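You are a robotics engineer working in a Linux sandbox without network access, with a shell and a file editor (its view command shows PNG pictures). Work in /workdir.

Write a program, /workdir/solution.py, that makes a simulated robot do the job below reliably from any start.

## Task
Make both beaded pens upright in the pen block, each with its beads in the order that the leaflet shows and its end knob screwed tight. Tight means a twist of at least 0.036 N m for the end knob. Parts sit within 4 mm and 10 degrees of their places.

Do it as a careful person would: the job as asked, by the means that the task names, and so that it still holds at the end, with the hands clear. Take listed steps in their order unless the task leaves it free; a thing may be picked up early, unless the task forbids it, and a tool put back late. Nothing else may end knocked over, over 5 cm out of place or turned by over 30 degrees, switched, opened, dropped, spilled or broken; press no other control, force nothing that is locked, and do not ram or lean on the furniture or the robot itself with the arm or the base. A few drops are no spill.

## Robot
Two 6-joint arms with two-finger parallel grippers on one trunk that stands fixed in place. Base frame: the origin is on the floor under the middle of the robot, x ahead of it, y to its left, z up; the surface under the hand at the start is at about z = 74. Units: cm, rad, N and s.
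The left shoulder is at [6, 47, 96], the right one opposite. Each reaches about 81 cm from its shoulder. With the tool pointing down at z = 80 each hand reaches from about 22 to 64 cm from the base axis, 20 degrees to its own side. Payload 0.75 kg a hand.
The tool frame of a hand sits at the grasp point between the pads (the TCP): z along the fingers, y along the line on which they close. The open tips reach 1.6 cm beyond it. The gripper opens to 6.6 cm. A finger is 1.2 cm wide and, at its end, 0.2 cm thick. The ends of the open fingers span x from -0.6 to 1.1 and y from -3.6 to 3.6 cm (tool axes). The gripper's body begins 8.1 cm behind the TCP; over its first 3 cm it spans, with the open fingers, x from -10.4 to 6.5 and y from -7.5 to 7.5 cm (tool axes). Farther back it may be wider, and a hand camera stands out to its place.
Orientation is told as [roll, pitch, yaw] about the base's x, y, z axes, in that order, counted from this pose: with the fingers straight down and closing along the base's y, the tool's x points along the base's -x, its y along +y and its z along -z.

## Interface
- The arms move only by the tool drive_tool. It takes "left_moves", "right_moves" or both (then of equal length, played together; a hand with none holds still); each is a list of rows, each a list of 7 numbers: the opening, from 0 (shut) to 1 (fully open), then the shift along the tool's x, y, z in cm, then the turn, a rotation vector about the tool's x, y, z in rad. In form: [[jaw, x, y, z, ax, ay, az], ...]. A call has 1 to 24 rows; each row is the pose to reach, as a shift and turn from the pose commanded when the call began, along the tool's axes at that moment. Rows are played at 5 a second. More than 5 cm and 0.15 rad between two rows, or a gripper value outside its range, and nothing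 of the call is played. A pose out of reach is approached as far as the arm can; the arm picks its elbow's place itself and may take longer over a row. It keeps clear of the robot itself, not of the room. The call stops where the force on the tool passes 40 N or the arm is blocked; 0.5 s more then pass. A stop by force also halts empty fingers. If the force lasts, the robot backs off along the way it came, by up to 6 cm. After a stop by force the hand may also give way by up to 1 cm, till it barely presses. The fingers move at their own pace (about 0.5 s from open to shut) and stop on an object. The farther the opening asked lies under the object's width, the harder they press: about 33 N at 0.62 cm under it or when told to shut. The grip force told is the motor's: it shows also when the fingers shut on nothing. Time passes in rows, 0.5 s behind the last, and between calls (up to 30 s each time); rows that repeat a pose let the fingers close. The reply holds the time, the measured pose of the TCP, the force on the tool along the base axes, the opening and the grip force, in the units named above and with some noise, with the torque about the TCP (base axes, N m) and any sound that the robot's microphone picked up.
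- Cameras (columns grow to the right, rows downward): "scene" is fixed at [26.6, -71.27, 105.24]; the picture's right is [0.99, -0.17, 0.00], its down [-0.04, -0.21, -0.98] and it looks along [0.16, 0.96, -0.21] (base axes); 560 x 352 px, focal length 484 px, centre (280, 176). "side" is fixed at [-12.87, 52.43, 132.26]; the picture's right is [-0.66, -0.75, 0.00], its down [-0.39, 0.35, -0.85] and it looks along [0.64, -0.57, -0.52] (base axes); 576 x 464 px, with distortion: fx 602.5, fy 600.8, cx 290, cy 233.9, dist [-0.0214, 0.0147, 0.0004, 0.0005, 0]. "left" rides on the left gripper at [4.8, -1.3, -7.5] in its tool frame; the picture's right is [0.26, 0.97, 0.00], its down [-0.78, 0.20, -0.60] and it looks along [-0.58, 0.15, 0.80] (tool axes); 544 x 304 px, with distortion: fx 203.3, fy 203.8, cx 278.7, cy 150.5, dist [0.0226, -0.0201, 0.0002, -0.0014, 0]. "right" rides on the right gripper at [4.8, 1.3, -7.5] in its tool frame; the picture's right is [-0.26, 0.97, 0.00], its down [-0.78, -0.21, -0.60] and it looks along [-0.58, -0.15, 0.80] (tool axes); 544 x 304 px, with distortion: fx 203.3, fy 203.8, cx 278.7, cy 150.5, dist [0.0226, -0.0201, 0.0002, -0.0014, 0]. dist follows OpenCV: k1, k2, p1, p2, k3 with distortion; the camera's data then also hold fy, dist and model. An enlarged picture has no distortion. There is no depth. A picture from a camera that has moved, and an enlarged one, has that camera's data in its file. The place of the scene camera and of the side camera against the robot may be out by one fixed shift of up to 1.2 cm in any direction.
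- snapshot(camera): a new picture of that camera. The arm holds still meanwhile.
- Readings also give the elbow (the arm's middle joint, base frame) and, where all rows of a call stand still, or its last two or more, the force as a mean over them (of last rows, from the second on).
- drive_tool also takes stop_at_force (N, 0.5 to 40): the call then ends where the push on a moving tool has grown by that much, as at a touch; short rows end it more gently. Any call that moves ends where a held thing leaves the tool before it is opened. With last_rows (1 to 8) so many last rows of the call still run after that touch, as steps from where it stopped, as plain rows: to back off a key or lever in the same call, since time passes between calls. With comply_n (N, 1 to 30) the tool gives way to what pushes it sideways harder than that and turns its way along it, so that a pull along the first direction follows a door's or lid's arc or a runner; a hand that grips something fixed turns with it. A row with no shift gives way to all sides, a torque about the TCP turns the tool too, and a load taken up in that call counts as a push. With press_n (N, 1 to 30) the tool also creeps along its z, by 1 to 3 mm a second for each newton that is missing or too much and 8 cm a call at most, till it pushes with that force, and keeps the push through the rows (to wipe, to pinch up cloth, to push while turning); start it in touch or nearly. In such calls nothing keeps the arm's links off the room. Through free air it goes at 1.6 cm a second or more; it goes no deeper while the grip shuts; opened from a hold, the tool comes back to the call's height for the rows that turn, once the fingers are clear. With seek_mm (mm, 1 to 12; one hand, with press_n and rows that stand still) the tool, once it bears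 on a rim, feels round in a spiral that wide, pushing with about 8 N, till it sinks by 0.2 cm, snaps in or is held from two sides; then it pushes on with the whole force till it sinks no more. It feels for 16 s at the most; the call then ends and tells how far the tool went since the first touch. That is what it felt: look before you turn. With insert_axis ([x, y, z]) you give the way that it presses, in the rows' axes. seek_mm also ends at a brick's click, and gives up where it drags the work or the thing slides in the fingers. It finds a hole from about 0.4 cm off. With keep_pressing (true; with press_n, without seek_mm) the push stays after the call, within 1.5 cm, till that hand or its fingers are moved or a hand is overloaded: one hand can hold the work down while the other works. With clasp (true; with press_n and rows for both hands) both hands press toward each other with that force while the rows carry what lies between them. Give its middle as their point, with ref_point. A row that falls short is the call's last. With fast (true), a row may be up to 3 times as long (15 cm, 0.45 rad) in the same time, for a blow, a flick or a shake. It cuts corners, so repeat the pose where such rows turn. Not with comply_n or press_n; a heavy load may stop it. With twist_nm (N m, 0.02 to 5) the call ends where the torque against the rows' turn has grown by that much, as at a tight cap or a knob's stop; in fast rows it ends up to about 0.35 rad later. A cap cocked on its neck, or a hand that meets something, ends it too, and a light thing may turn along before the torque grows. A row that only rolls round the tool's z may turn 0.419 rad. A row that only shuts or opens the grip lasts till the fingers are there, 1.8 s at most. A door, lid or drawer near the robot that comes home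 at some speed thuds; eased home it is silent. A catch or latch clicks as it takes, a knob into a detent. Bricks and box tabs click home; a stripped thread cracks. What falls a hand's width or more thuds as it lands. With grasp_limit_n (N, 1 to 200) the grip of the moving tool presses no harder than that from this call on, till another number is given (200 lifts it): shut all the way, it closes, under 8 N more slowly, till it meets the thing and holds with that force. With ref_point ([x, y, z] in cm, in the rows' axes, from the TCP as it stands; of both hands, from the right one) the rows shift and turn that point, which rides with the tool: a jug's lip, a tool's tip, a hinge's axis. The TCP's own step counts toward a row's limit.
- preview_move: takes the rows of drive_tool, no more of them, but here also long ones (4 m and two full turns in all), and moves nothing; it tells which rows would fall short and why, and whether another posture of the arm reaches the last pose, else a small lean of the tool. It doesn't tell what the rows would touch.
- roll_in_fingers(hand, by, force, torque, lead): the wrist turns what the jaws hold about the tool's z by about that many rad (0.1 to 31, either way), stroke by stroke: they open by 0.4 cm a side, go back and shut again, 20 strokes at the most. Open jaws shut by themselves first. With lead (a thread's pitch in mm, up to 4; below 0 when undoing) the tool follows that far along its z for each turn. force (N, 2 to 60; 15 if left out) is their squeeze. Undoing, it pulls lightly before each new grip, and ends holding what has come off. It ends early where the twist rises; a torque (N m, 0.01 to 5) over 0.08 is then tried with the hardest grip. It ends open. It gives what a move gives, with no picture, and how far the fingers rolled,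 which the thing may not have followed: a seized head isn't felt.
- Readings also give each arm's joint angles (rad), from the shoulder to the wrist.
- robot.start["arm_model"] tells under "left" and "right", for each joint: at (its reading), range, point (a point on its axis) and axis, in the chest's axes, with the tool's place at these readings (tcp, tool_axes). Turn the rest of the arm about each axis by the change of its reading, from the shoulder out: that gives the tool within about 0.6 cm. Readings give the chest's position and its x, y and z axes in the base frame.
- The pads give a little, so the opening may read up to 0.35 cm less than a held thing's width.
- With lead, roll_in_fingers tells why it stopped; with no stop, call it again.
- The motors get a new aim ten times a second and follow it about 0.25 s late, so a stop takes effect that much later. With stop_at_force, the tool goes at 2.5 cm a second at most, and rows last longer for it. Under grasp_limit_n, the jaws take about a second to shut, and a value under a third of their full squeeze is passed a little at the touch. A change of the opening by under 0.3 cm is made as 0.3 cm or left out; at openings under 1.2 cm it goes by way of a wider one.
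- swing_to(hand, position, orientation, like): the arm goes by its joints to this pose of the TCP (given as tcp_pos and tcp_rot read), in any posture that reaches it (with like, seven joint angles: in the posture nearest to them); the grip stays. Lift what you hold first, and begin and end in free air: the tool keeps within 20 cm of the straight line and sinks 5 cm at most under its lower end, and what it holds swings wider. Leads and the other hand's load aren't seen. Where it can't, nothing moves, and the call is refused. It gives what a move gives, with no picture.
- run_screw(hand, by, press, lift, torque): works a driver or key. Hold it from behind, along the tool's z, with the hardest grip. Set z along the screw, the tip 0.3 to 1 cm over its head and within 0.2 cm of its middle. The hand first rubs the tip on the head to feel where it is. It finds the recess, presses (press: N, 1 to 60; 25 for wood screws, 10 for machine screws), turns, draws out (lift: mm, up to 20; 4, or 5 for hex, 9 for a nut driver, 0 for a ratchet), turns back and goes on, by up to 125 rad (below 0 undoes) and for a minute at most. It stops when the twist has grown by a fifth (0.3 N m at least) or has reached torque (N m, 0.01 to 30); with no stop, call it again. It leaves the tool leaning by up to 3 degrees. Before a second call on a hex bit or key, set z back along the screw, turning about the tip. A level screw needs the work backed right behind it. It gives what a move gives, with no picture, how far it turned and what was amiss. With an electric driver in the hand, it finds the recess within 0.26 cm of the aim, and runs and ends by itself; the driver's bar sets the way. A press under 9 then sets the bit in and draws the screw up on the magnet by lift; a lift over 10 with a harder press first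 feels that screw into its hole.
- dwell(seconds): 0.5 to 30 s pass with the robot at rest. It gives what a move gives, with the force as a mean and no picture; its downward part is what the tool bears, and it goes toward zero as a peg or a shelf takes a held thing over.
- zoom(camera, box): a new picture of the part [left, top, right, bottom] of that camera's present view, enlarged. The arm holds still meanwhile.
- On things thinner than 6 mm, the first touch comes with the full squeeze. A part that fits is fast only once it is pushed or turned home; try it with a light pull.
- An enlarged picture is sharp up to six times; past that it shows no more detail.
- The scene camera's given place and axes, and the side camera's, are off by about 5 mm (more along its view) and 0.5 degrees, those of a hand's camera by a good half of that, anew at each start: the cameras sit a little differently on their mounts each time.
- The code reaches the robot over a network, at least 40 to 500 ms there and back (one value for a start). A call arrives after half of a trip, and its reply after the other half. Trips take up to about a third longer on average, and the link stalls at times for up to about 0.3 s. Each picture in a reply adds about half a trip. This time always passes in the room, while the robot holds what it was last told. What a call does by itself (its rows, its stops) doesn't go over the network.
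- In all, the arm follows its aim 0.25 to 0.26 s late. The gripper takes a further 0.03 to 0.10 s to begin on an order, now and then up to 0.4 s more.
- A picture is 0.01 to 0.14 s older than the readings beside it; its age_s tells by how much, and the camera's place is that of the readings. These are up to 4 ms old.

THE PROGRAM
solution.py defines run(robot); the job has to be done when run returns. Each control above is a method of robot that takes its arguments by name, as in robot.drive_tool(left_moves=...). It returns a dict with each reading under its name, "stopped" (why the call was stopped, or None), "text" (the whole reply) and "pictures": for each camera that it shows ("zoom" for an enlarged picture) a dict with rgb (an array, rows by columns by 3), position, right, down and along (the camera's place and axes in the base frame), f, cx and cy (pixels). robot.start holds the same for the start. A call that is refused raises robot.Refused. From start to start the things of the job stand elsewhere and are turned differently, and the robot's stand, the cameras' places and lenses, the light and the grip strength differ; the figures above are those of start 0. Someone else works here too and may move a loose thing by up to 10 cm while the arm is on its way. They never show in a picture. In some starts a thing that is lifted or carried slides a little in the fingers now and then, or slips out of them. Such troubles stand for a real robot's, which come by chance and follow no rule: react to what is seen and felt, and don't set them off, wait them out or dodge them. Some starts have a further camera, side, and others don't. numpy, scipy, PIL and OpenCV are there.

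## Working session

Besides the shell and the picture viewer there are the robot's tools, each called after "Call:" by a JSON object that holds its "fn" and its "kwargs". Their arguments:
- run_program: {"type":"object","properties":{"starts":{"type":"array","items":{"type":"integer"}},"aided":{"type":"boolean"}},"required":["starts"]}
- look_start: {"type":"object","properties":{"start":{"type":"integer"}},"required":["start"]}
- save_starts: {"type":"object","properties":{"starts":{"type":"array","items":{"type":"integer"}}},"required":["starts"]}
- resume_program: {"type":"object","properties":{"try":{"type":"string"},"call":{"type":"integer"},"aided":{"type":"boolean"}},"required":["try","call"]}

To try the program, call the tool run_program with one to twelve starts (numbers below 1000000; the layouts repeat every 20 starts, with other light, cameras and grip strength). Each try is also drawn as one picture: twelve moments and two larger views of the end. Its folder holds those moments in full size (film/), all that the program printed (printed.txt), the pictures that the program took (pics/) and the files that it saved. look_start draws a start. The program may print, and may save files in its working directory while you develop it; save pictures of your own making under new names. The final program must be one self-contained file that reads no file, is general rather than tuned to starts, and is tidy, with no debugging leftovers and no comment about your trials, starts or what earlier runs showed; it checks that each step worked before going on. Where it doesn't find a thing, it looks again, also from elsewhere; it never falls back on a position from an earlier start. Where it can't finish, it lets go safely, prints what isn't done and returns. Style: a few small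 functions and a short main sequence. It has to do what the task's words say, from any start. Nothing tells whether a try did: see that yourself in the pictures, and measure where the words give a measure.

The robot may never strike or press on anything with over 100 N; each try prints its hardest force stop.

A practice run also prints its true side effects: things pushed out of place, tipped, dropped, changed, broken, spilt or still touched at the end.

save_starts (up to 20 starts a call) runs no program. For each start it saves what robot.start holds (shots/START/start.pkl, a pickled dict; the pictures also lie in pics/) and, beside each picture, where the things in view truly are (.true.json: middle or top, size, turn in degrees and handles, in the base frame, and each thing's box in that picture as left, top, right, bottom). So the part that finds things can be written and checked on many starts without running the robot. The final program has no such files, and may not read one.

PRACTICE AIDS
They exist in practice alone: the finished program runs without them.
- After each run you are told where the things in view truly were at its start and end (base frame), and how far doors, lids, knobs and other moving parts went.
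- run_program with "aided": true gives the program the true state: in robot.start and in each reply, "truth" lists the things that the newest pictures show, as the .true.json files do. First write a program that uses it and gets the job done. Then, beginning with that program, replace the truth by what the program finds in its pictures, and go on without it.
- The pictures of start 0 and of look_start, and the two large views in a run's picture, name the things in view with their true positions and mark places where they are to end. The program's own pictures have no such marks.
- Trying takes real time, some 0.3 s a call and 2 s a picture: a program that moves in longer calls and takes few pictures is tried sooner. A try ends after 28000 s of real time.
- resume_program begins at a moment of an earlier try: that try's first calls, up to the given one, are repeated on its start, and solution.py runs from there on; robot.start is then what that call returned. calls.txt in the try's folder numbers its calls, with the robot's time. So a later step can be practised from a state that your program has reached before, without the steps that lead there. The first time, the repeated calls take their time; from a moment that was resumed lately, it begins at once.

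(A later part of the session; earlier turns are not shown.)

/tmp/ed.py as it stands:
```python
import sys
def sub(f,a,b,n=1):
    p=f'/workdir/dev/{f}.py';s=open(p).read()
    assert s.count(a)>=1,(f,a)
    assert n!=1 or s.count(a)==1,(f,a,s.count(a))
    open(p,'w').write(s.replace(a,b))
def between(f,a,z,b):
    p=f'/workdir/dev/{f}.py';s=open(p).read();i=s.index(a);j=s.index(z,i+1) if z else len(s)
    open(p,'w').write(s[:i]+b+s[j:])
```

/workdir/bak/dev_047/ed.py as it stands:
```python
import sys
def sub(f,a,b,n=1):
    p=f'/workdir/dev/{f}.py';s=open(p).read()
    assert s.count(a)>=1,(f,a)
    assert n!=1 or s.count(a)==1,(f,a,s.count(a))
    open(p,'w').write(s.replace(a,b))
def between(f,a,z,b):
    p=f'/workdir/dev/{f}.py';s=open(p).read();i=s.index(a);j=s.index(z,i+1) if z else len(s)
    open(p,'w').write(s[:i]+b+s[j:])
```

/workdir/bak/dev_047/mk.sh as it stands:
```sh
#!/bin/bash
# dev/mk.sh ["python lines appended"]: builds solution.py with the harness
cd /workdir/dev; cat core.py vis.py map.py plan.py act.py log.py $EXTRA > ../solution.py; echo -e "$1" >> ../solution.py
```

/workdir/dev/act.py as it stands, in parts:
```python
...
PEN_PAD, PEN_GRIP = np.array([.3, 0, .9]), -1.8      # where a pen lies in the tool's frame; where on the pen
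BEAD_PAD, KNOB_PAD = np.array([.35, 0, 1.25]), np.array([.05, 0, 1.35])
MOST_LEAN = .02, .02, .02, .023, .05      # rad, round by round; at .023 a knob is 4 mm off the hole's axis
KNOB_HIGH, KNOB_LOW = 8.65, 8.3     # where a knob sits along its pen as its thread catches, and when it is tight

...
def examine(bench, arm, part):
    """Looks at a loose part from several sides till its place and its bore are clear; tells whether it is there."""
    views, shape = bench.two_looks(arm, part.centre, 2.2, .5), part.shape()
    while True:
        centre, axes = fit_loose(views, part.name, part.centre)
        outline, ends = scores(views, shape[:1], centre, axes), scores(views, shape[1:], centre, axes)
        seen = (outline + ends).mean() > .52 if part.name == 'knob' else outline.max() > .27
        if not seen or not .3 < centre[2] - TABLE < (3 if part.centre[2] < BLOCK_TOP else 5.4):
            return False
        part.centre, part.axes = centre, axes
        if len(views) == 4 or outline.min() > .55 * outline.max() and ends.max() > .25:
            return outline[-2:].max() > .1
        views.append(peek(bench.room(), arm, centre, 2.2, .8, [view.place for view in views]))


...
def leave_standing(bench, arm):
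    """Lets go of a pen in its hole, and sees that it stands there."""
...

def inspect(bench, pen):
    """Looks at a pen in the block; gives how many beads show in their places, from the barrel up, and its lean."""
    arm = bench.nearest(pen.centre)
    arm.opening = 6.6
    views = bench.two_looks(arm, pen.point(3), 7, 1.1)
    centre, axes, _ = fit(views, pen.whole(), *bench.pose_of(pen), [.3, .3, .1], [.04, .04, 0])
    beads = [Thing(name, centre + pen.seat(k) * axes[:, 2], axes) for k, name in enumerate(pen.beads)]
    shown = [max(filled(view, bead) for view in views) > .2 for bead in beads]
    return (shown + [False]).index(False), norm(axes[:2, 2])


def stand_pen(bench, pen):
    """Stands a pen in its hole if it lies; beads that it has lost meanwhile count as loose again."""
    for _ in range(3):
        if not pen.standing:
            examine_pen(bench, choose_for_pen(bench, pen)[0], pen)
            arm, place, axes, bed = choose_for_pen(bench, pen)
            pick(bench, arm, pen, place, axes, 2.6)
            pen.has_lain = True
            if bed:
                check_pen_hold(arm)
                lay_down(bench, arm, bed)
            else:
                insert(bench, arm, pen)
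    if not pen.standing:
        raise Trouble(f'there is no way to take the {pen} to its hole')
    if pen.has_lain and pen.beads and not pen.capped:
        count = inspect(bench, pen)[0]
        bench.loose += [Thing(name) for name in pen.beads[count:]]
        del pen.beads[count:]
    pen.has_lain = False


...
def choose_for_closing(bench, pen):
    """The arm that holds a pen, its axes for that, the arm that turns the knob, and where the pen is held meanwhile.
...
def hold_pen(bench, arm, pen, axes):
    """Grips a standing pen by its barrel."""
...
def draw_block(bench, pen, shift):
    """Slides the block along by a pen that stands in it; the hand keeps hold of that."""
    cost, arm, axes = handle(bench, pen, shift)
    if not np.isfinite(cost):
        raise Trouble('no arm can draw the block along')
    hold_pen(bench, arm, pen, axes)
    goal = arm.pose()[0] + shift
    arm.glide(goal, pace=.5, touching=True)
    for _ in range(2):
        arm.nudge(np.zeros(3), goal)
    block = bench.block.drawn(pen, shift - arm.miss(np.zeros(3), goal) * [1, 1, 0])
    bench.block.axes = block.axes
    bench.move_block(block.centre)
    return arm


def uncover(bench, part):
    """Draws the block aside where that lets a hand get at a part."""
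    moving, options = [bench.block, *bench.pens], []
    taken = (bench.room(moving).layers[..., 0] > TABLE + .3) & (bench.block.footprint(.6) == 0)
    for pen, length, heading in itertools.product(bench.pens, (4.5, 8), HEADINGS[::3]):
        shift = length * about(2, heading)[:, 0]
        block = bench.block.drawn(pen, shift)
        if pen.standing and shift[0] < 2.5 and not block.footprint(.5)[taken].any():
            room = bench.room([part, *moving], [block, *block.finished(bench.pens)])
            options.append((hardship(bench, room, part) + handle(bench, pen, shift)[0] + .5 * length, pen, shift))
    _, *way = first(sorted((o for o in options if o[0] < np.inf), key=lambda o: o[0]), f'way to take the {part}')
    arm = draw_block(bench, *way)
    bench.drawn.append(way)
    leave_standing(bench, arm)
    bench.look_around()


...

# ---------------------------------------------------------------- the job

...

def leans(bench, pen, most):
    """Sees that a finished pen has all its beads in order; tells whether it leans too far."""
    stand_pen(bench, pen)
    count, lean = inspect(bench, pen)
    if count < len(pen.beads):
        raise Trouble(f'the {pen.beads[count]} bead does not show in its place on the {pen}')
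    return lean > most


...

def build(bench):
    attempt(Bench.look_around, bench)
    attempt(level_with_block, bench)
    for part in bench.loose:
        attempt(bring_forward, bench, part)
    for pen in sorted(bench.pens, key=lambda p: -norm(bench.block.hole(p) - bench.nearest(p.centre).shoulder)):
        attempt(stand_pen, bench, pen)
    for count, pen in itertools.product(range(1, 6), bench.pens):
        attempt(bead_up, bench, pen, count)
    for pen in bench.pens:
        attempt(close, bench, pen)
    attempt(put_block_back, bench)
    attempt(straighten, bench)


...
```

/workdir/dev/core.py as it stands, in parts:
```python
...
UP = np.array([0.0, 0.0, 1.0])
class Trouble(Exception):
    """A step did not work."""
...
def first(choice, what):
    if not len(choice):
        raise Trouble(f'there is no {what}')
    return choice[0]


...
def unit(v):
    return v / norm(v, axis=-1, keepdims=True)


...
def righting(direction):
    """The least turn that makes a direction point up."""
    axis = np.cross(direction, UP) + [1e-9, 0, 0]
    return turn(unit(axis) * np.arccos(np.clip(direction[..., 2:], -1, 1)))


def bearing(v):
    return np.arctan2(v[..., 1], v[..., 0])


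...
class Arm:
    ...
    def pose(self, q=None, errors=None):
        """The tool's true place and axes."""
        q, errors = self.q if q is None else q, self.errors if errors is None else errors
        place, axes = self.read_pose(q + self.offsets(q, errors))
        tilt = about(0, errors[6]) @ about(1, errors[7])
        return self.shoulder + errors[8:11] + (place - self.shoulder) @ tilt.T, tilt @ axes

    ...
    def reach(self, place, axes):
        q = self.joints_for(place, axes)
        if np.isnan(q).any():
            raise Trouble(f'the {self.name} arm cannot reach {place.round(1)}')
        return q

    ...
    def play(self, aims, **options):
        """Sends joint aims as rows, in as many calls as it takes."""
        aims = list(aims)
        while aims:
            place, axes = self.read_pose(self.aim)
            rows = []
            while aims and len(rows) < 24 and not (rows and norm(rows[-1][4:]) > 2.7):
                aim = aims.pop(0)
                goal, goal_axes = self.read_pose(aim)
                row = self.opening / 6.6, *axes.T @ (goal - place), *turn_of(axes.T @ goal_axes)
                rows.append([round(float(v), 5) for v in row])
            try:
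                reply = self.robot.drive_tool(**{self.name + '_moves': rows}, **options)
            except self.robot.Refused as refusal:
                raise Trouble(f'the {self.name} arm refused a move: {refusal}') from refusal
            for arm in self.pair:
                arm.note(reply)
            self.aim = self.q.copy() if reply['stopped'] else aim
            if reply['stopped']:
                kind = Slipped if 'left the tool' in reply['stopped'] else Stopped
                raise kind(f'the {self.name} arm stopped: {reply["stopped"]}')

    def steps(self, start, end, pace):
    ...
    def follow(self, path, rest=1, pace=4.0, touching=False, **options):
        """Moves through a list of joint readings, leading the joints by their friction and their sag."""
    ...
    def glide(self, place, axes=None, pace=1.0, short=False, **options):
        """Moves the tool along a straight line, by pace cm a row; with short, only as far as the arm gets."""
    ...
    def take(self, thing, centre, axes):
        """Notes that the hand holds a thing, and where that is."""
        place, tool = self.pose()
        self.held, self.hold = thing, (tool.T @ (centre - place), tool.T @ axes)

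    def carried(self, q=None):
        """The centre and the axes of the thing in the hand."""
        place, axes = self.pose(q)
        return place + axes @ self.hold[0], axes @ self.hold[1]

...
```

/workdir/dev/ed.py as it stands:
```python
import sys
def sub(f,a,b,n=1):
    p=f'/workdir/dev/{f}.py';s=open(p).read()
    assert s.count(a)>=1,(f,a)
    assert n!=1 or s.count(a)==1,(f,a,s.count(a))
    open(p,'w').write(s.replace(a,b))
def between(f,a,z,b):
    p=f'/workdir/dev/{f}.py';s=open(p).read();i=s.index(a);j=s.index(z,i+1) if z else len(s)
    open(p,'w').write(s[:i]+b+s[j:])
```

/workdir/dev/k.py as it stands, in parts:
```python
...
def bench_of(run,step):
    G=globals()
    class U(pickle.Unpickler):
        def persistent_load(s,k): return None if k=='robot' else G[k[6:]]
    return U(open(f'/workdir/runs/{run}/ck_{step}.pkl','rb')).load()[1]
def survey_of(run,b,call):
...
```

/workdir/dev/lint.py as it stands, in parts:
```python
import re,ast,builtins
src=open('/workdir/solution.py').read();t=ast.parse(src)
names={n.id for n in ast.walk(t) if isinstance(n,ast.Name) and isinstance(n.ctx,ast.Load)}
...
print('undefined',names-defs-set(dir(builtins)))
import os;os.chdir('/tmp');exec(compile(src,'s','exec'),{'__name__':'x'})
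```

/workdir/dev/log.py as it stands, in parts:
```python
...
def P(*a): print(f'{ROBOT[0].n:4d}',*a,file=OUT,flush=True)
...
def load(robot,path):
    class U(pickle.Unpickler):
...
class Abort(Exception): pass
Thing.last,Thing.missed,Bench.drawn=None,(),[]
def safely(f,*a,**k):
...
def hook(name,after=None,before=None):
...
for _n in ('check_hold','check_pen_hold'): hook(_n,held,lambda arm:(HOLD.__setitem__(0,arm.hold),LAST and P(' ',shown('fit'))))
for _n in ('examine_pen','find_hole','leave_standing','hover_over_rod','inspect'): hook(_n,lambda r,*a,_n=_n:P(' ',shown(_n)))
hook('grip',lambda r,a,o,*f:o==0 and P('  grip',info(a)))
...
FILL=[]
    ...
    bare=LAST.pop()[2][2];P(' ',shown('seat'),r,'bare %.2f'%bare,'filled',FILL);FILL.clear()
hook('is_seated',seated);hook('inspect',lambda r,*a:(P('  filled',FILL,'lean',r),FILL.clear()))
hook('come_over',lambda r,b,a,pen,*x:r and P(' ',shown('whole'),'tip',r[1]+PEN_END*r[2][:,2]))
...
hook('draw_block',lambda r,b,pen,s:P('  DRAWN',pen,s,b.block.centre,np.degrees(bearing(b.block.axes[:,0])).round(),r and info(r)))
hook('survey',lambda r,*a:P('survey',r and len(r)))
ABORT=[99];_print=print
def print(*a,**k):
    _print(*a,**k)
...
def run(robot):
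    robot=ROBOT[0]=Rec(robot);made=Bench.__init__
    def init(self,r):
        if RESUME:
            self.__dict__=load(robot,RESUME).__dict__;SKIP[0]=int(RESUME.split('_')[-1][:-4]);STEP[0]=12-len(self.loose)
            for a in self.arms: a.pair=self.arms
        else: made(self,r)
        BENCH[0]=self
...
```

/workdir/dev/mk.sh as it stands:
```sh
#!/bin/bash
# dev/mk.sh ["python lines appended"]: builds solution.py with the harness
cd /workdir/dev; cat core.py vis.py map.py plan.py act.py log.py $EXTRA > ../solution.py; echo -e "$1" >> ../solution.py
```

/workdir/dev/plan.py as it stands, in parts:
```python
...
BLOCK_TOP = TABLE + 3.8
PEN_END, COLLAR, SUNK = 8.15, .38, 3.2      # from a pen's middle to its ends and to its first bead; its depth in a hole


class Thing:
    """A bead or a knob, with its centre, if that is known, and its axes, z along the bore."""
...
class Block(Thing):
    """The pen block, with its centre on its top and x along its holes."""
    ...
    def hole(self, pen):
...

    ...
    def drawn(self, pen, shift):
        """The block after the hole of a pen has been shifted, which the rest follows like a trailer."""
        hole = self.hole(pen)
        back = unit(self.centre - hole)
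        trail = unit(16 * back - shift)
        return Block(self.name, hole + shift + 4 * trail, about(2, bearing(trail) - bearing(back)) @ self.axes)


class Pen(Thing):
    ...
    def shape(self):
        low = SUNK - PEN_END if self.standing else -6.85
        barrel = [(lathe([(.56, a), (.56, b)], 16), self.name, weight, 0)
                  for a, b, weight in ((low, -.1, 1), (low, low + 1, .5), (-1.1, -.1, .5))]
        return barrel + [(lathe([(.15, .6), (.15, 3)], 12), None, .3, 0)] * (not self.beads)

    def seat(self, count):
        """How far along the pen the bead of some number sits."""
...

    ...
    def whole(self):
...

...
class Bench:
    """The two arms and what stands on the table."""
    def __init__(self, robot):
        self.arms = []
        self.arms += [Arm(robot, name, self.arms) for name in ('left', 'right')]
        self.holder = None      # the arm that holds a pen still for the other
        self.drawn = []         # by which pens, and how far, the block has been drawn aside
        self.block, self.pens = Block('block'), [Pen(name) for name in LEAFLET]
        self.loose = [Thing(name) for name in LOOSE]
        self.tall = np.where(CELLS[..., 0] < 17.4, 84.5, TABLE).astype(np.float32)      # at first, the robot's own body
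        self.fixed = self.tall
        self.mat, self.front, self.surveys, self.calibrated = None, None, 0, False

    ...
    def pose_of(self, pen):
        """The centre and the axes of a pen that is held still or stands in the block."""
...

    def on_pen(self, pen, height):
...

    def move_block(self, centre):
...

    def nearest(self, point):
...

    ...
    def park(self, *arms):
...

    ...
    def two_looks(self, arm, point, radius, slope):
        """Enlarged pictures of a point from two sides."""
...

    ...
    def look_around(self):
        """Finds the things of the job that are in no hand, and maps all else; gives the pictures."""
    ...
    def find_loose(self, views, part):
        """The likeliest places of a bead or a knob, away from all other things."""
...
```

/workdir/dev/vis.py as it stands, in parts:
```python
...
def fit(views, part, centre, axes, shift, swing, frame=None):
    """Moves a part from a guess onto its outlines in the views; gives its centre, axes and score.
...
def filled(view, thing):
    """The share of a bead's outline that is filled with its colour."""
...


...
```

```bash
cd /workdir; cp -r dev bak/dev_058; cat > dev/_e.py <<'E'
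from ed import *
between('act','def inspect(bench, pen):','def stand_pen(','''def size_up(bench, arm, pen):
    """Pictures of a pen in the block from two sides, and its centre and axes."""
    arm.opening = 6.6
    views = bench.two_looks(arm, bench.on_pen(pen, 3), 7, 1.1)
    return views, *fit(views, pen.whole(), *bench.pose_of(pen), [.3, .3, .1], [.04, .04, 0])[:2]


def inspect(bench, pen):
    """Looks at a pen in the block; gives how many beads show in their places, from the barrel up, and its lean."""
    views, centre, axes = size_up(bench, bench.nearest(pen.centre), pen)
    beads = [Thing(name, centre + pen.seat(k) * axes[:, 2], axes) for k, name in enumerate(pen.beads)]
    shown = [max(filled(view, bead) for view in views) > .2 for bead in beads]
    return (shown + [False]).index(False), axes[:, 2] * [1, 1, 0]


''')
between('act','def leans(bench, pen, most):','def build(bench):','''def lean_of(bench, pen):
    """Sees that a finished pen has all its beads in order; gives how it leans."""
    stand_pen(bench, pen)
    count, lean = inspect(bench, pen)
    if count < len(pen.beads):
        raise Trouble(f'the {pen.beads[count]} bead does not show in its place on the {pen}')
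    return lean


def set_upright(bench, pen, aim):
    """Turns a pen in its hole till it points along an aim; one hand holds it and the other sees how it leans."""
    arm, axes, watcher, _ = choose_for_closing(bench, pen)
    hold_pen(bench, arm, pen, axes)
    arm.glide(arm.pose()[0] + .2 * UP, rest=3)
    bench.holder = arm
    axes = size_up(bench, watcher, pen)[2]
    arm.take(pen, bench.on_pen(pen, PEN_GRIP) - PEN_GRIP * axes[:, 2], axes)
    foot, goal = arm.hold[0] + PEN_FOOT * arm.hold[1][:, 2], bench.on_pen(pen, PEN_FOOT)
    bench.park(watcher)
    bench.holder = None
    for _ in range(6):
        if norm(arm.carried()[1][:, 2] - aim) > .003:
            axes = righting(aim).T @ righting(arm.carried()[1][:, 2]) @ arm.pose()[1]
            arm.follow([arm.reach(goal - axes @ foot, axes)], rest=2)
    leave_standing(bench, arm)


def straighten(bench):
    """Sets the finished pens upright while they lean, each time a little away from where they have fallen to."""
    aims = {}
    for most in MOST_LEAN:
        leans = {pen: lean_of(bench, pen) for pen in bench.pens}
        leaning = [pen for pen in bench.pens if norm(leans[pen]) > most]
        if not leaning:
            return
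        for pen in leaning:
            aims[pen] = unit(aims[pen] - .005 * unit(leans[pen])) if pen in aims else UP
            set_upright(bench, pen, aims[pen])
    raise Trouble('a pen leans in its hole')


''')
sub('act','''MOST_LEAN = .02, .02, .02, .023, .05      # rad, round by round; at .023 a knob is 4 mm off the hole's axis
''','''MOST_LEAN = .02, .02, .02, .02, .025, .025, .04, .04, .12       # round by round; .025 puts a knob 4 mm off its place
''')
sub('plan','''PEN_END, COLLAR, SUNK = 8.15, .38, 3.2      # from a pen's middle to its ends and to its first bead; its depth in a hole
''','''PEN_END, COLLAR, SUNK = 8.15, .38, 3.2      # from a pen's middle to its ends and to its first bead; its depth in a hole
PEN_FOOT = -6.85        # where along a pen its barrel begins
''')
sub('plan','if self.standing else -6.85','if self.standing else PEN_FOOT')
sub('log','''    def init(self,r):
        if RESUME:
''','''    def init(self,r):
        global RESUME
        if isinstance(RESUME,list): RESUME=min(RESUME,key=lambda p:abs(load(robot,p).arms[0].reply['time']-robot.start['time']))
        if RESUME:
''')
sub('log',"'hover_over_rod','inspect'):","'hover_over_rod','size_up'):")
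sub('log',"'lean',r),FILL.clear()","'lean',r[0],(r[1][:2]*1e3).round()),FILL.clear()")
sub('log',"hook('survey',","""hook('size_up',lambda r,b,*a:b.holder and P('   seen',(r[2][:2,2]*1e3).round(),'believed',(b.holder.carried()[1][:2,2]*1e3).round(),'hand',unit(-b.holder.pose()[1][:2,2])))
UPR=[0]
hook('set_upright',lambda *a:UPR.__setitem__(0,0),lambda b,p,aim:(UPR.__setitem__(0,1),P('  AIM',p,(aim[:2]*1e3).round())))
hook('follow',lambda r,a,*x,**k:UPR[0] and a.held and P('    tilt',(a.carried()[1][:2,2]*1e3).round(),'foot',a.carried()[0]+PEN_FOOT*a.carried()[1][:,2]))
hook('survey',""")
E
dev/py dev/_e.py; dev/py dev/lint.py | tail -3; grep -h '== 29' runs/056_start41/log.txt runs/056_start44/log.txt runs/056_start48/log.txt; dev/mk.sh "ABORT[0]=0;MOST_LEAN=.02,.02,.02,.12;RESUME=['/workdir/runs/058_start38/ck_30.pkl']+['/workdir/runs/056_start%d/ck_29.pkl'%s for s in (41,44,48,43)]"
```

```text
undefined set()
 943 == 29 t=1602 straighten
 867 == 29 t=1607 straighten
 735 == 29 t=1270 straighten
```

Call:
{"fn": "resume_program", "kwargs": {"try": "058_start38", "call": 983}}

```text
start 38: the program ran to its end; ended at 1769 s after 70 calls; force stops 0; side effects: none; picture: runs/059_start38/film.png
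truly, at the start (base frame, cm): pen block middle [51.8, 4.1, 75.9], turned 88.0 degrees; round bead middle [44.3, 9.5, 74.7], turned -127.0 degrees; spacer bead middle [40.9, -12.4, 75.8], turned -90.0 degrees; large bead middle [54.2, 15.4, 75.0], turned 75.0 degrees; faceted bead middle [36.7, -7.0, 74.7], turned 126.0 degrees; round bead middle [42.0, -7.3, 74.7], turned 113.0 degrees; pen blank middle [44.7, 28.1, 76.2], turned -77.0 degrees; faceted bead middle [57.6, -6.5, 74.7], turned -93.0 degrees; round bead middle [29.9, -22.3, 74.7], turned 42.0 degrees; large bead middle [39.6, -23.4, 75.0], turned 92.0 degrees; spacer bead middle [50.9, -12.4, 75.8], turned -90.0 degrees; round bead middle [63.2, -22.0, 74.7], turned 10.0 degrees; pen blank middle [45.9, 22.7, 76.2], turned -77.0 degrees; end knob middle [29.1, 4.2, 74.7], turned 162.0 degrees; end knob middle [39.2, 7.5, 74.7], turned -97.0 degrees; spacer ring middle [32.4, 36.5, 75.0], turned -90.0 degrees
truly, at the end (base frame, cm): pen block middle [53.6, 4.9, 75.9], turned 109.0 degrees; round bead middle [52.3, 8.8, 83.9], turned 166.0 degrees; spacer bead middle [54.8, 1.2, 88.5], turned -66.0 degrees; large bead middle [52.3, 8.8, 86.5], turned 80.0 degrees; faceted bead middle [52.3, 8.8, 88.2], turned 132.0 degrees; round bead middle [52.3, 8.8, 89.6], turned 83.0 degrees; pen blank middle [52.3, 8.8, 82.7], turned 27.0 degrees; faceted bead middle [54.8, 1.2, 83.9], turned -60.0 degrees; round bead middle [54.8, 1.2, 85.4], turned -96.0 degrees; large bead middle [54.8, 1.2, 87.0], turned 159.0 degrees; spacer bead middle [52.3, 8.8, 85.1], turned -3.0 degrees; round bead middle [54.8, 1.2, 89.6], turned 51.0 degrees; pen blank middle [54.8, 1.2, 82.7], turned 60.0 degrees; end knob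 middle [54.8, 1.2, 91.0], turned 78.0 degrees; end knob middle [52.2, 8.8, 91.0], turned -152.0 degrees; spacer ring middle [32.4, 36.5, 75.0], turned -90.0 degrees
The pink pen is made.
The teal pen is made.
```

```bash
cd /workdir; grep 'AIM\|seen\|tilt \[\|lean 5\|SAID\|END\|Error' runs/059_start38/log.txt | sed 's/filled.*lean/lean/' | cut -c1-130
```

```text
 988   lean 5 [-53.  29.]
 993   lean 5 [40. 80.]
 993   AIM pink pen [0. 0.]
1007     tilt [-57.  29.] foot [52.08  8.42 75.98]
1012    seen [-45.   3.] believed [-58.  30.] hand [-0.98  0.17]
1014     tilt [-1.  1.] foot [51.94  8.58 75.98]
1018   AIM teal pen [0. 0.]
1032     tilt [39. 80.] foot [54.33  0.59 75.89]
1036    seen [4. 8.] believed [40. 81.] hand [-0.94  0.35]
1038     tilt [2. 9.] foot [54.43  0.93 76.08]
1039     tilt [-1. -1.] foot [54.43  0.94 75.96]
1047   lean 5 [-6.  9.]
1052   lean 5 [1. 4.]
1053 SAID The pink pen is made.
1053 SAID The teal pen is made.
1053 END t=1769 cpu 13
```

```bash
cd /workdir; cat > dev/_v.py <<'E'
exec(open('/workdir/dev/k.py').read())
for s in (19,29,30):
    b=bench_of('058_start38',s);print(s,b.block.centre,np.degrees(bearing(b.block.axes[:,0])),[b.block.hole(p)[:2].round(1) for p in b.pens])
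E
dev/py dev/_v.py; sed -n '10,16p;211,216p' runs/058_start38/log.txt | cut -c1-170
```

```text
19 [47.2  5.  77.8] 123.39176984107466 [array([45. ,  8.3]), array([49.4,  1.7])]
29 [47.23  5.25 77.8 ] 123.39176984107466 [array([45. ,  8.6]), array([49.4,  1.9])]
30 [53.2  4.8 77.8] 106.89058534130696 [array([52. ,  8.6]), array([54.4,  1. ])]
 238   #2 yellow [57.64  3.12 74.83] moved [ 0.01 -0.    0.05] tilt 0 sc [0.89 0.92] body [0.47 0.54]
 251   grip l [51.09  8.24 81.61] lean 1.24 w 1.06 F [-5.8  6.1  4.2]
 254   DRAWN pink pen [-8.  0.  0.] [45.81  4.78 77.8 ] 111.0 l [43.69  8.66 81.97] lean 1.28 w 1.06 F [2.8 1.4 7.9]
 254   release pink pen [44.35  8.58 83.17] l [43.69  8.66 81.97] lean 1.28 w 1.06 F [2.8 1.4 7.9]
 258   #4 leave_standing [44.52  8.5  82.67] moved [ 0.17 -0.09 -0.08] tilt 5 sc [0.91]
 307 survey 24
 307   stock [47.2  5.  77.8] pink [45.  8. 83.] standing teal [49.  2. 83.] standing green [36. -7. 75.] red [42. -7. 75.] blue [ 29. -22.  75.] pink [ 63. -22.  75.] or
 927   grip l [44.33  8.53 81.49] lean 1.25 w 1.07 F [-2.1  3.   4.8]
 930   DRAWN pink pen [ 8. -0. -0.] [53.11  4.17 77.8 ] 95.0 l [52.09  8.1  81.46] lean 1.25 w 1.07 F [-6.7  2.8  4. ]
 930   release pink pen [52.87  7.94 82.64] l [52.09  8.1  81.46] lean 1.25 w 1.07 F [-6.7  2.8  4. ]
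 934   #114 leave_standing [52.72  8.61 82.33] moved [-0.14  0.67 -0.42] tilt 2 sc [0.64]
 983 survey 24
 983   stock [53.2  4.8 77.8] pink [52.  9. 83.] standing teal [54.  1. 83.] standing
```

```bash
cd /workdir; cat > dev/_e.py <<'E'
from ed import *
sub('plan','trail = unit(16 * back - shift)','trail = unit(10.5 * back - shift)')
sub('plan','''        self.drawn = []         # by which pens, and how far, the block has been drawn aside
''','''        self.home = None        # the block as it stood before it was drawn aside
''')
sub('log','Bench.drawn=None,(),[]','Bench.home=None,(),None')
sub('act','''    """Slides the block along by a pen that stands in it; the hand keeps hold of that."""''','''    """Slides the block along by a pen that stands in it."""''')
sub('act','''    bench.move_block(block.centre)
    return arm
''','''    bench.move_block(block.centre)
    leave_standing(bench, arm)
    bench.look_around()
''')
between('act','''    _, *way = first(sorted(''','# ---------------------------------------------------------------- the job','''    _, pen, shift = first(sorted((o for o in options if o[0] < np.inf), key=lambda o: o[0]), f'way to take the {part}')
    bench.home = bench.home or Block('block', bench.block.centre, bench.block.axes)
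    draw_block(bench, pen, shift)


def put_block_back(bench):
    """Draws a block that has been drawn aside back again, each time by the pen that is farther from its place."""
    for _ in range(4 if bench.home else 0):
        shifts = {pen: bench.home.hole(pen) - bench.block.hole(pen) for pen in bench.pens}
        pen = max(shifts, key=lambda p: norm(shifts[p]))
        if norm(shifts[pen]) > 1.6:
            stand_pen(bench, pen)
            draw_block(bench, pen, shifts[pen])


''')
E
dev/py dev/_e.py; dev/py dev/lint.py | tail -3; awk 'length>120{print FILENAME": "FNR}' dev/core.py dev/vis.py dev/map.py dev/plan.py dev/act.py; sed -n 4,14p runs/056_start47/log.txt | cut -c1-170
cat > dev/_v.py <<'E'
exec(open('/workdir/dev/k.py').read())
Thing.last,Thing.missed,Bench.home=None,(),None
for run,step,call,name,last in (('056_start47',15,118,'pink',(52,2,84)),('056_start47',26,674,'pink',(59.1,3.4,74.7))):
    b=bench_of(run,step);V=survey_of(run,b,call);print(len(V))
    part=next(p for p in b.loose if p.name==name);part.last=np.array(last,float)
    print([s.round(1).tolist() for s in b.find_loose(V,part)[:5]])
E
time dev/py dev/_v.py
```

```text
undefined set()
  50 == 2 t=84 level_with_block
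  55   #0 find_hole [52.76  6.63 77.65] moved [ 0.22  0.03 -0.15] tilt 0 sc [0.89 0.85]
  59   #2 pink [61.6   3.48 74.71] moved [ 0.2   0.08 -0.19] tilt 0 sc [0.95 0.91] body [0.48 0.47]
  64   sunk True None n 3 -1.0 0.8 3.5 0.2 | end [-0.51  0.28  0.56] f -0.2
  65   grip l [61.38  4.11 76.34] lean 0.75 w 1.49 F [-8.8  5.3  4. ]
  66   picked pink bead [0.62 0.   1.64]
  67 STOP stopped in row 6 (left hand): the held thing left the tool; the commanded pose is now the measured one
  67 SAID the left arm stopped: stopped in row 6 (left hand): the held thing left the tool; the commanded pose is now the measured one
  67 RECOVER
  67   release pink bead [51.51  8.9  81.63] l [51.55  9.55 83.26] lean 0.69 w 0.0 F [ 0.9 -1.1 -0.3]
 118 survey 24
24
[[61.6, 3.4, 74.9], [40.6, 35.8, 74.9], [59.2, 3.4, 74.9], [52.4, 27.4, 74.9], [57.2, 28.0, 74.9]]
24
[[59.2, 3.4, 74.9], [59.1, 3.4, 74.7], [40.4, 35.8, 74.9], [58.4, 8.0, 74.9], [41.2, 37.0, 75.9]]
real	0m5.060s
user	0m4.924s
sys	0m0.306s
```

```bash
cd /workdir; cat > dev/_v.py <<'E'
exec(open('/workdir/dev/k.py').read())
Thing.last,Thing.missed,Bench.home=None,(),None
fs=sorted(glob.glob('/workdir/runs/056_start47/pics/*.json'),key=lambda f:int(f.split('/')[-1].split('_')[0]))
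n=[int(f.split('/')[-1].split('_')[0]) for f in fs if 'zoom' not in f and '/000_' not in f];print(n[20:52])
b=bench_of('056_start47',15);V=survey_of('056_start47',b,n[47]-1)
_f=find_spots
def find_spots(*a):
    r=_f(*a);print([(round(float(s),2),p.round().tolist()) for s,p in sorted(r,key=lambda x:-x[0])[:5]]);return r
part=next(p for p in b.loose if p.name=='pink');part.last=np.array((51.5,8.9,81.6))
print([s.round(1).tolist() for s in b.find_loose(V,part)[:5]])
E
time dev/py dev/_v.py
```

```text
[55, 57, 60, 62, 88, 91, 93, 95, 98, 100, 102, 105, 107, 109, 112, 114, 117, 120, 122, 124, 126, 129, 131, 133, 135, 138, 140, 142, 569, 571, 573, 575]
[(0.58, [40.0, 36.0, 75.0]), (0.58, [59.0, 3.0, 75.0]), (0.25, [52.0, 27.0, 75.0]), (0.15, [57.0, 28.0, 75.0])]
[[59.2, 3.4, 74.9], [40.4, 35.8, 74.9], [52.4, 27.4, 74.9], [57.0, 28.0, 74.9]]
real	0m2.675s
user	0m2.470s
sys	0m0.262s
```

```bash
cd /workdir; cat > dev/_v.py <<'E'
import re,glob,numpy as np,collections
T=collections.defaultdict(list);F=collections.defaultdict(list)
for f in glob.glob('/workdir/runs/04[4-7]_*/log.txt')+glob.glob('/workdir/runs/05[6-9]_*/log.txt'):
    L=open(f).read().split('\n');E=[]
    for i,l in enumerate(L):
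        m=re.search(r'#\d+ (\w+) \[(.*?)\] moved.*tilt (\d+) sc \[(.*?)\] body \[(.*?)\]',l)
        if m: E.append((i,m[1],np.array(m[2].split(),float),np.array(m[4].split(),float),np.array(m[5].split(),float)))
    for k,(i,n,c,s,b) in enumerate(E):
        if k+1<len(E) and E[k+1][0]==i+1 and len(E[k+1][3])==len(s)+1: continue
        good=any(j>i and j<=E[min(k+4,len(E)-1)][0]+4 and 'picked '+n in l and 'None' not in l and np.linalg.norm(np.array(re.search(r'grip \w \[(.*?)\]',L[j-1])[1].split(),float)-c)<3 for j,l in enumerate(L) if j>i and j<i+12 and 'grip' in L[j-1])
        (T if good else F)[n].append((round(b.max(),2),round(s.max(),2),round(s.mean(),2),f.split('/')[-2][-2:],c[:2].round().tolist()))
for n in T:
    print(n,len(T[n]),'low body',[t[:3] for t in sorted(T[n])[:3]],'low sc',sorted(t[1] for t in T[n])[:3])
    print('    not picked',[t for t in sorted(F[n],reverse=True) if t[1]<.75][:4])
E
dev/py dev/_v.py | sed 's/np.float64//g; s/[()]//g'
```

```text
yellow 42 low body [0.53, 0.97, 0.88, 0.54, 0.92, 0.9, 0.55, 0.99, 0.96] low sc [0.91, 0.91, 0.92]
    not picked [0.27, 0.26, 0.21, '38', [36.0, -34.0], 0.26, 0.26, 0.21, '38', [36.0, -34.0], 0.26, 0.26, 0.2, '38', [36.0, -34.0], 0.26, 0.26, 0.2, '38', [36.0, -34.0]]
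purple 42 low body [0.38, 0.76, 0.76, 0.39, 0.69, 0.52, 0.41, 0.81, 0.81] low sc [0.69, 0.76, 0.81]
    not picked [0.02, 0.03, 0.02, '21', [28.0, 4.0]]
gold 69 low body [0.46, 0.99, 0.94, 0.46, 1.09, 1.08, 0.5, 1.05, 0.99] low sc [0.99, 1.04, 1.05]
    not picked [0.25, 0.37, 0.36, '43', [53.0, 42.0], 0.25, 0.29, 0.28, '43', [59.0, 42.0], 0.2, 0.23, 0.22, '43', [37.0, -29.0], 0.2, 0.23, 0.22, '43', [37.0, -29.0]]
blue 38 low body [0.49, 0.94, 0.92, 0.49, 0.94, 0.93, 0.52, 0.97, 0.94] low sc [0.92, 0.94, 0.94]
    not picked [0.2, 0.2, 0.2, '37', [53.0, -34.0], 0.2, 0.2, 0.2, '37', [53.0, -34.0], 0.2, 0.2, 0.2, '37', [53.0, -34.0], 0.2, 0.2, 0.2, '37', [53.0, -34.0]]
white 43 low body [0.35, 0.75, 0.7, 0.36, 0.75, 0.74, 0.38, 0.8, 0.66] low sc [0.62, 0.69, 0.74]
    not picked []
orange 38 low body [0.47, 0.93, 0.92, 0.48, 0.92, 0.57, 0.48, 0.92, 0.9] low sc [0.88, 0.92, 0.92]
    not picked []
green 46 low body [0.46, 0.91, 0.88, 0.49, 0.97, 0.96, 0.51, 0.94, 0.94] low sc [0.91, 0.94, 0.96]
    not picked []
red 44 low body [0.45, 0.93, 0.74, 0.46, 0.9, 0.86, 0.46, 0.93, 0.93] low sc [0.5, 0.9, 0.91]
    not picked [0.22, 0.22, 0.21, '31', [44.0, -44.0], 0.18, 0.3, 0.24, '31', [43.0, -42.0], 0.18, 0.27, 0.22, '31', [43.0, -42.0], 0.18, 0.26, 0.22, '31', [44.0, -44.0]]
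pink 34 low body [0.39, 0.82, 0.8, 0.41, 0.87, 0.86, 0.42, 0.84, 0.84] low sc [0.82, 0.84, 0.85]
    not picked [0.49, 0.63, 0.49, '47', [59.0, 3.0], 0.17, 0.17, 0.15, '47', [41.0, 37.0], 0.13, 0.13, 0.13, '47', [40.0, 35.0], 0.13, 0.13, 0.12, '47', [40.0, 36.0]]
knob 98 low body [0.19, 0.74, 0.57, 0.19, 0.75, 0.6, 0.2, 0.59, 0.55] low sc [0.59, 0.61, 0.65]
    not picked [0.18, 0.4, 0.4, '49', [66.0, -50.0], 0.17, 0.43, 0.39, '49', [69.0, 1.0], 0.17, 0.4, 0.4, '49', [66.0, -50.0], 0.17, 0.4, 0.38, '49', [70.0, 17.0]]
```

```bash
cd /workdir; cat > dev/_e.py <<'E'
from ed import *
sub('act','outline.max() > .27','outline.max() > .3')
sub('core','''            self.aim = self.q.copy() if reply['stopped'] else aim
            if reply['stopped']:
                kind = Slipped if 'left the tool' in reply['stopped'] else Stopped
                raise kind(f'the {self.name} arm stopped: {reply["stopped"]}')
''','''            why = reply['stopped']
            self.aim = self.q.copy() if why else aim
            if why:
                slipped = 'left the tool' in why and f'{self.name} hand' in why
                raise (Slipped if slipped else Stopped)(f'the {self.name} arm {why}')
''')
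E
dev/py dev/_e.py; dev/py dev/lint.py | tail -3; grep -h -o 'STOP .*' runs/0[45]*/log.txt | sed 's/[0-9.]\+/N/g' | sort | uniq -c | sort -rn | cut -c1-170 | head; cp -r dev bak/dev_060; dev/mk.sh 'ABORT[0]=7'
```

```text
undefined set()
     74 STOP stopped in row N (right hand): the torque grew by the amount asked; the commanded pose is now the measured one
     50 STOP stopped in row N (left hand): the torque grew by the amount asked; the commanded pose is now the measured one
     29 STOP stopped in row N (right hand): the held thing left the tool; the commanded pose is now the measured one
     22 STOP stopped in row N (left hand): the held thing left the tool; the commanded pose is now the measured one
      1 STOP stopped in row N (right hand): the force on the tool passed its limit at N N (the readings are from after the stop); the commanded pose is now the measured o
```

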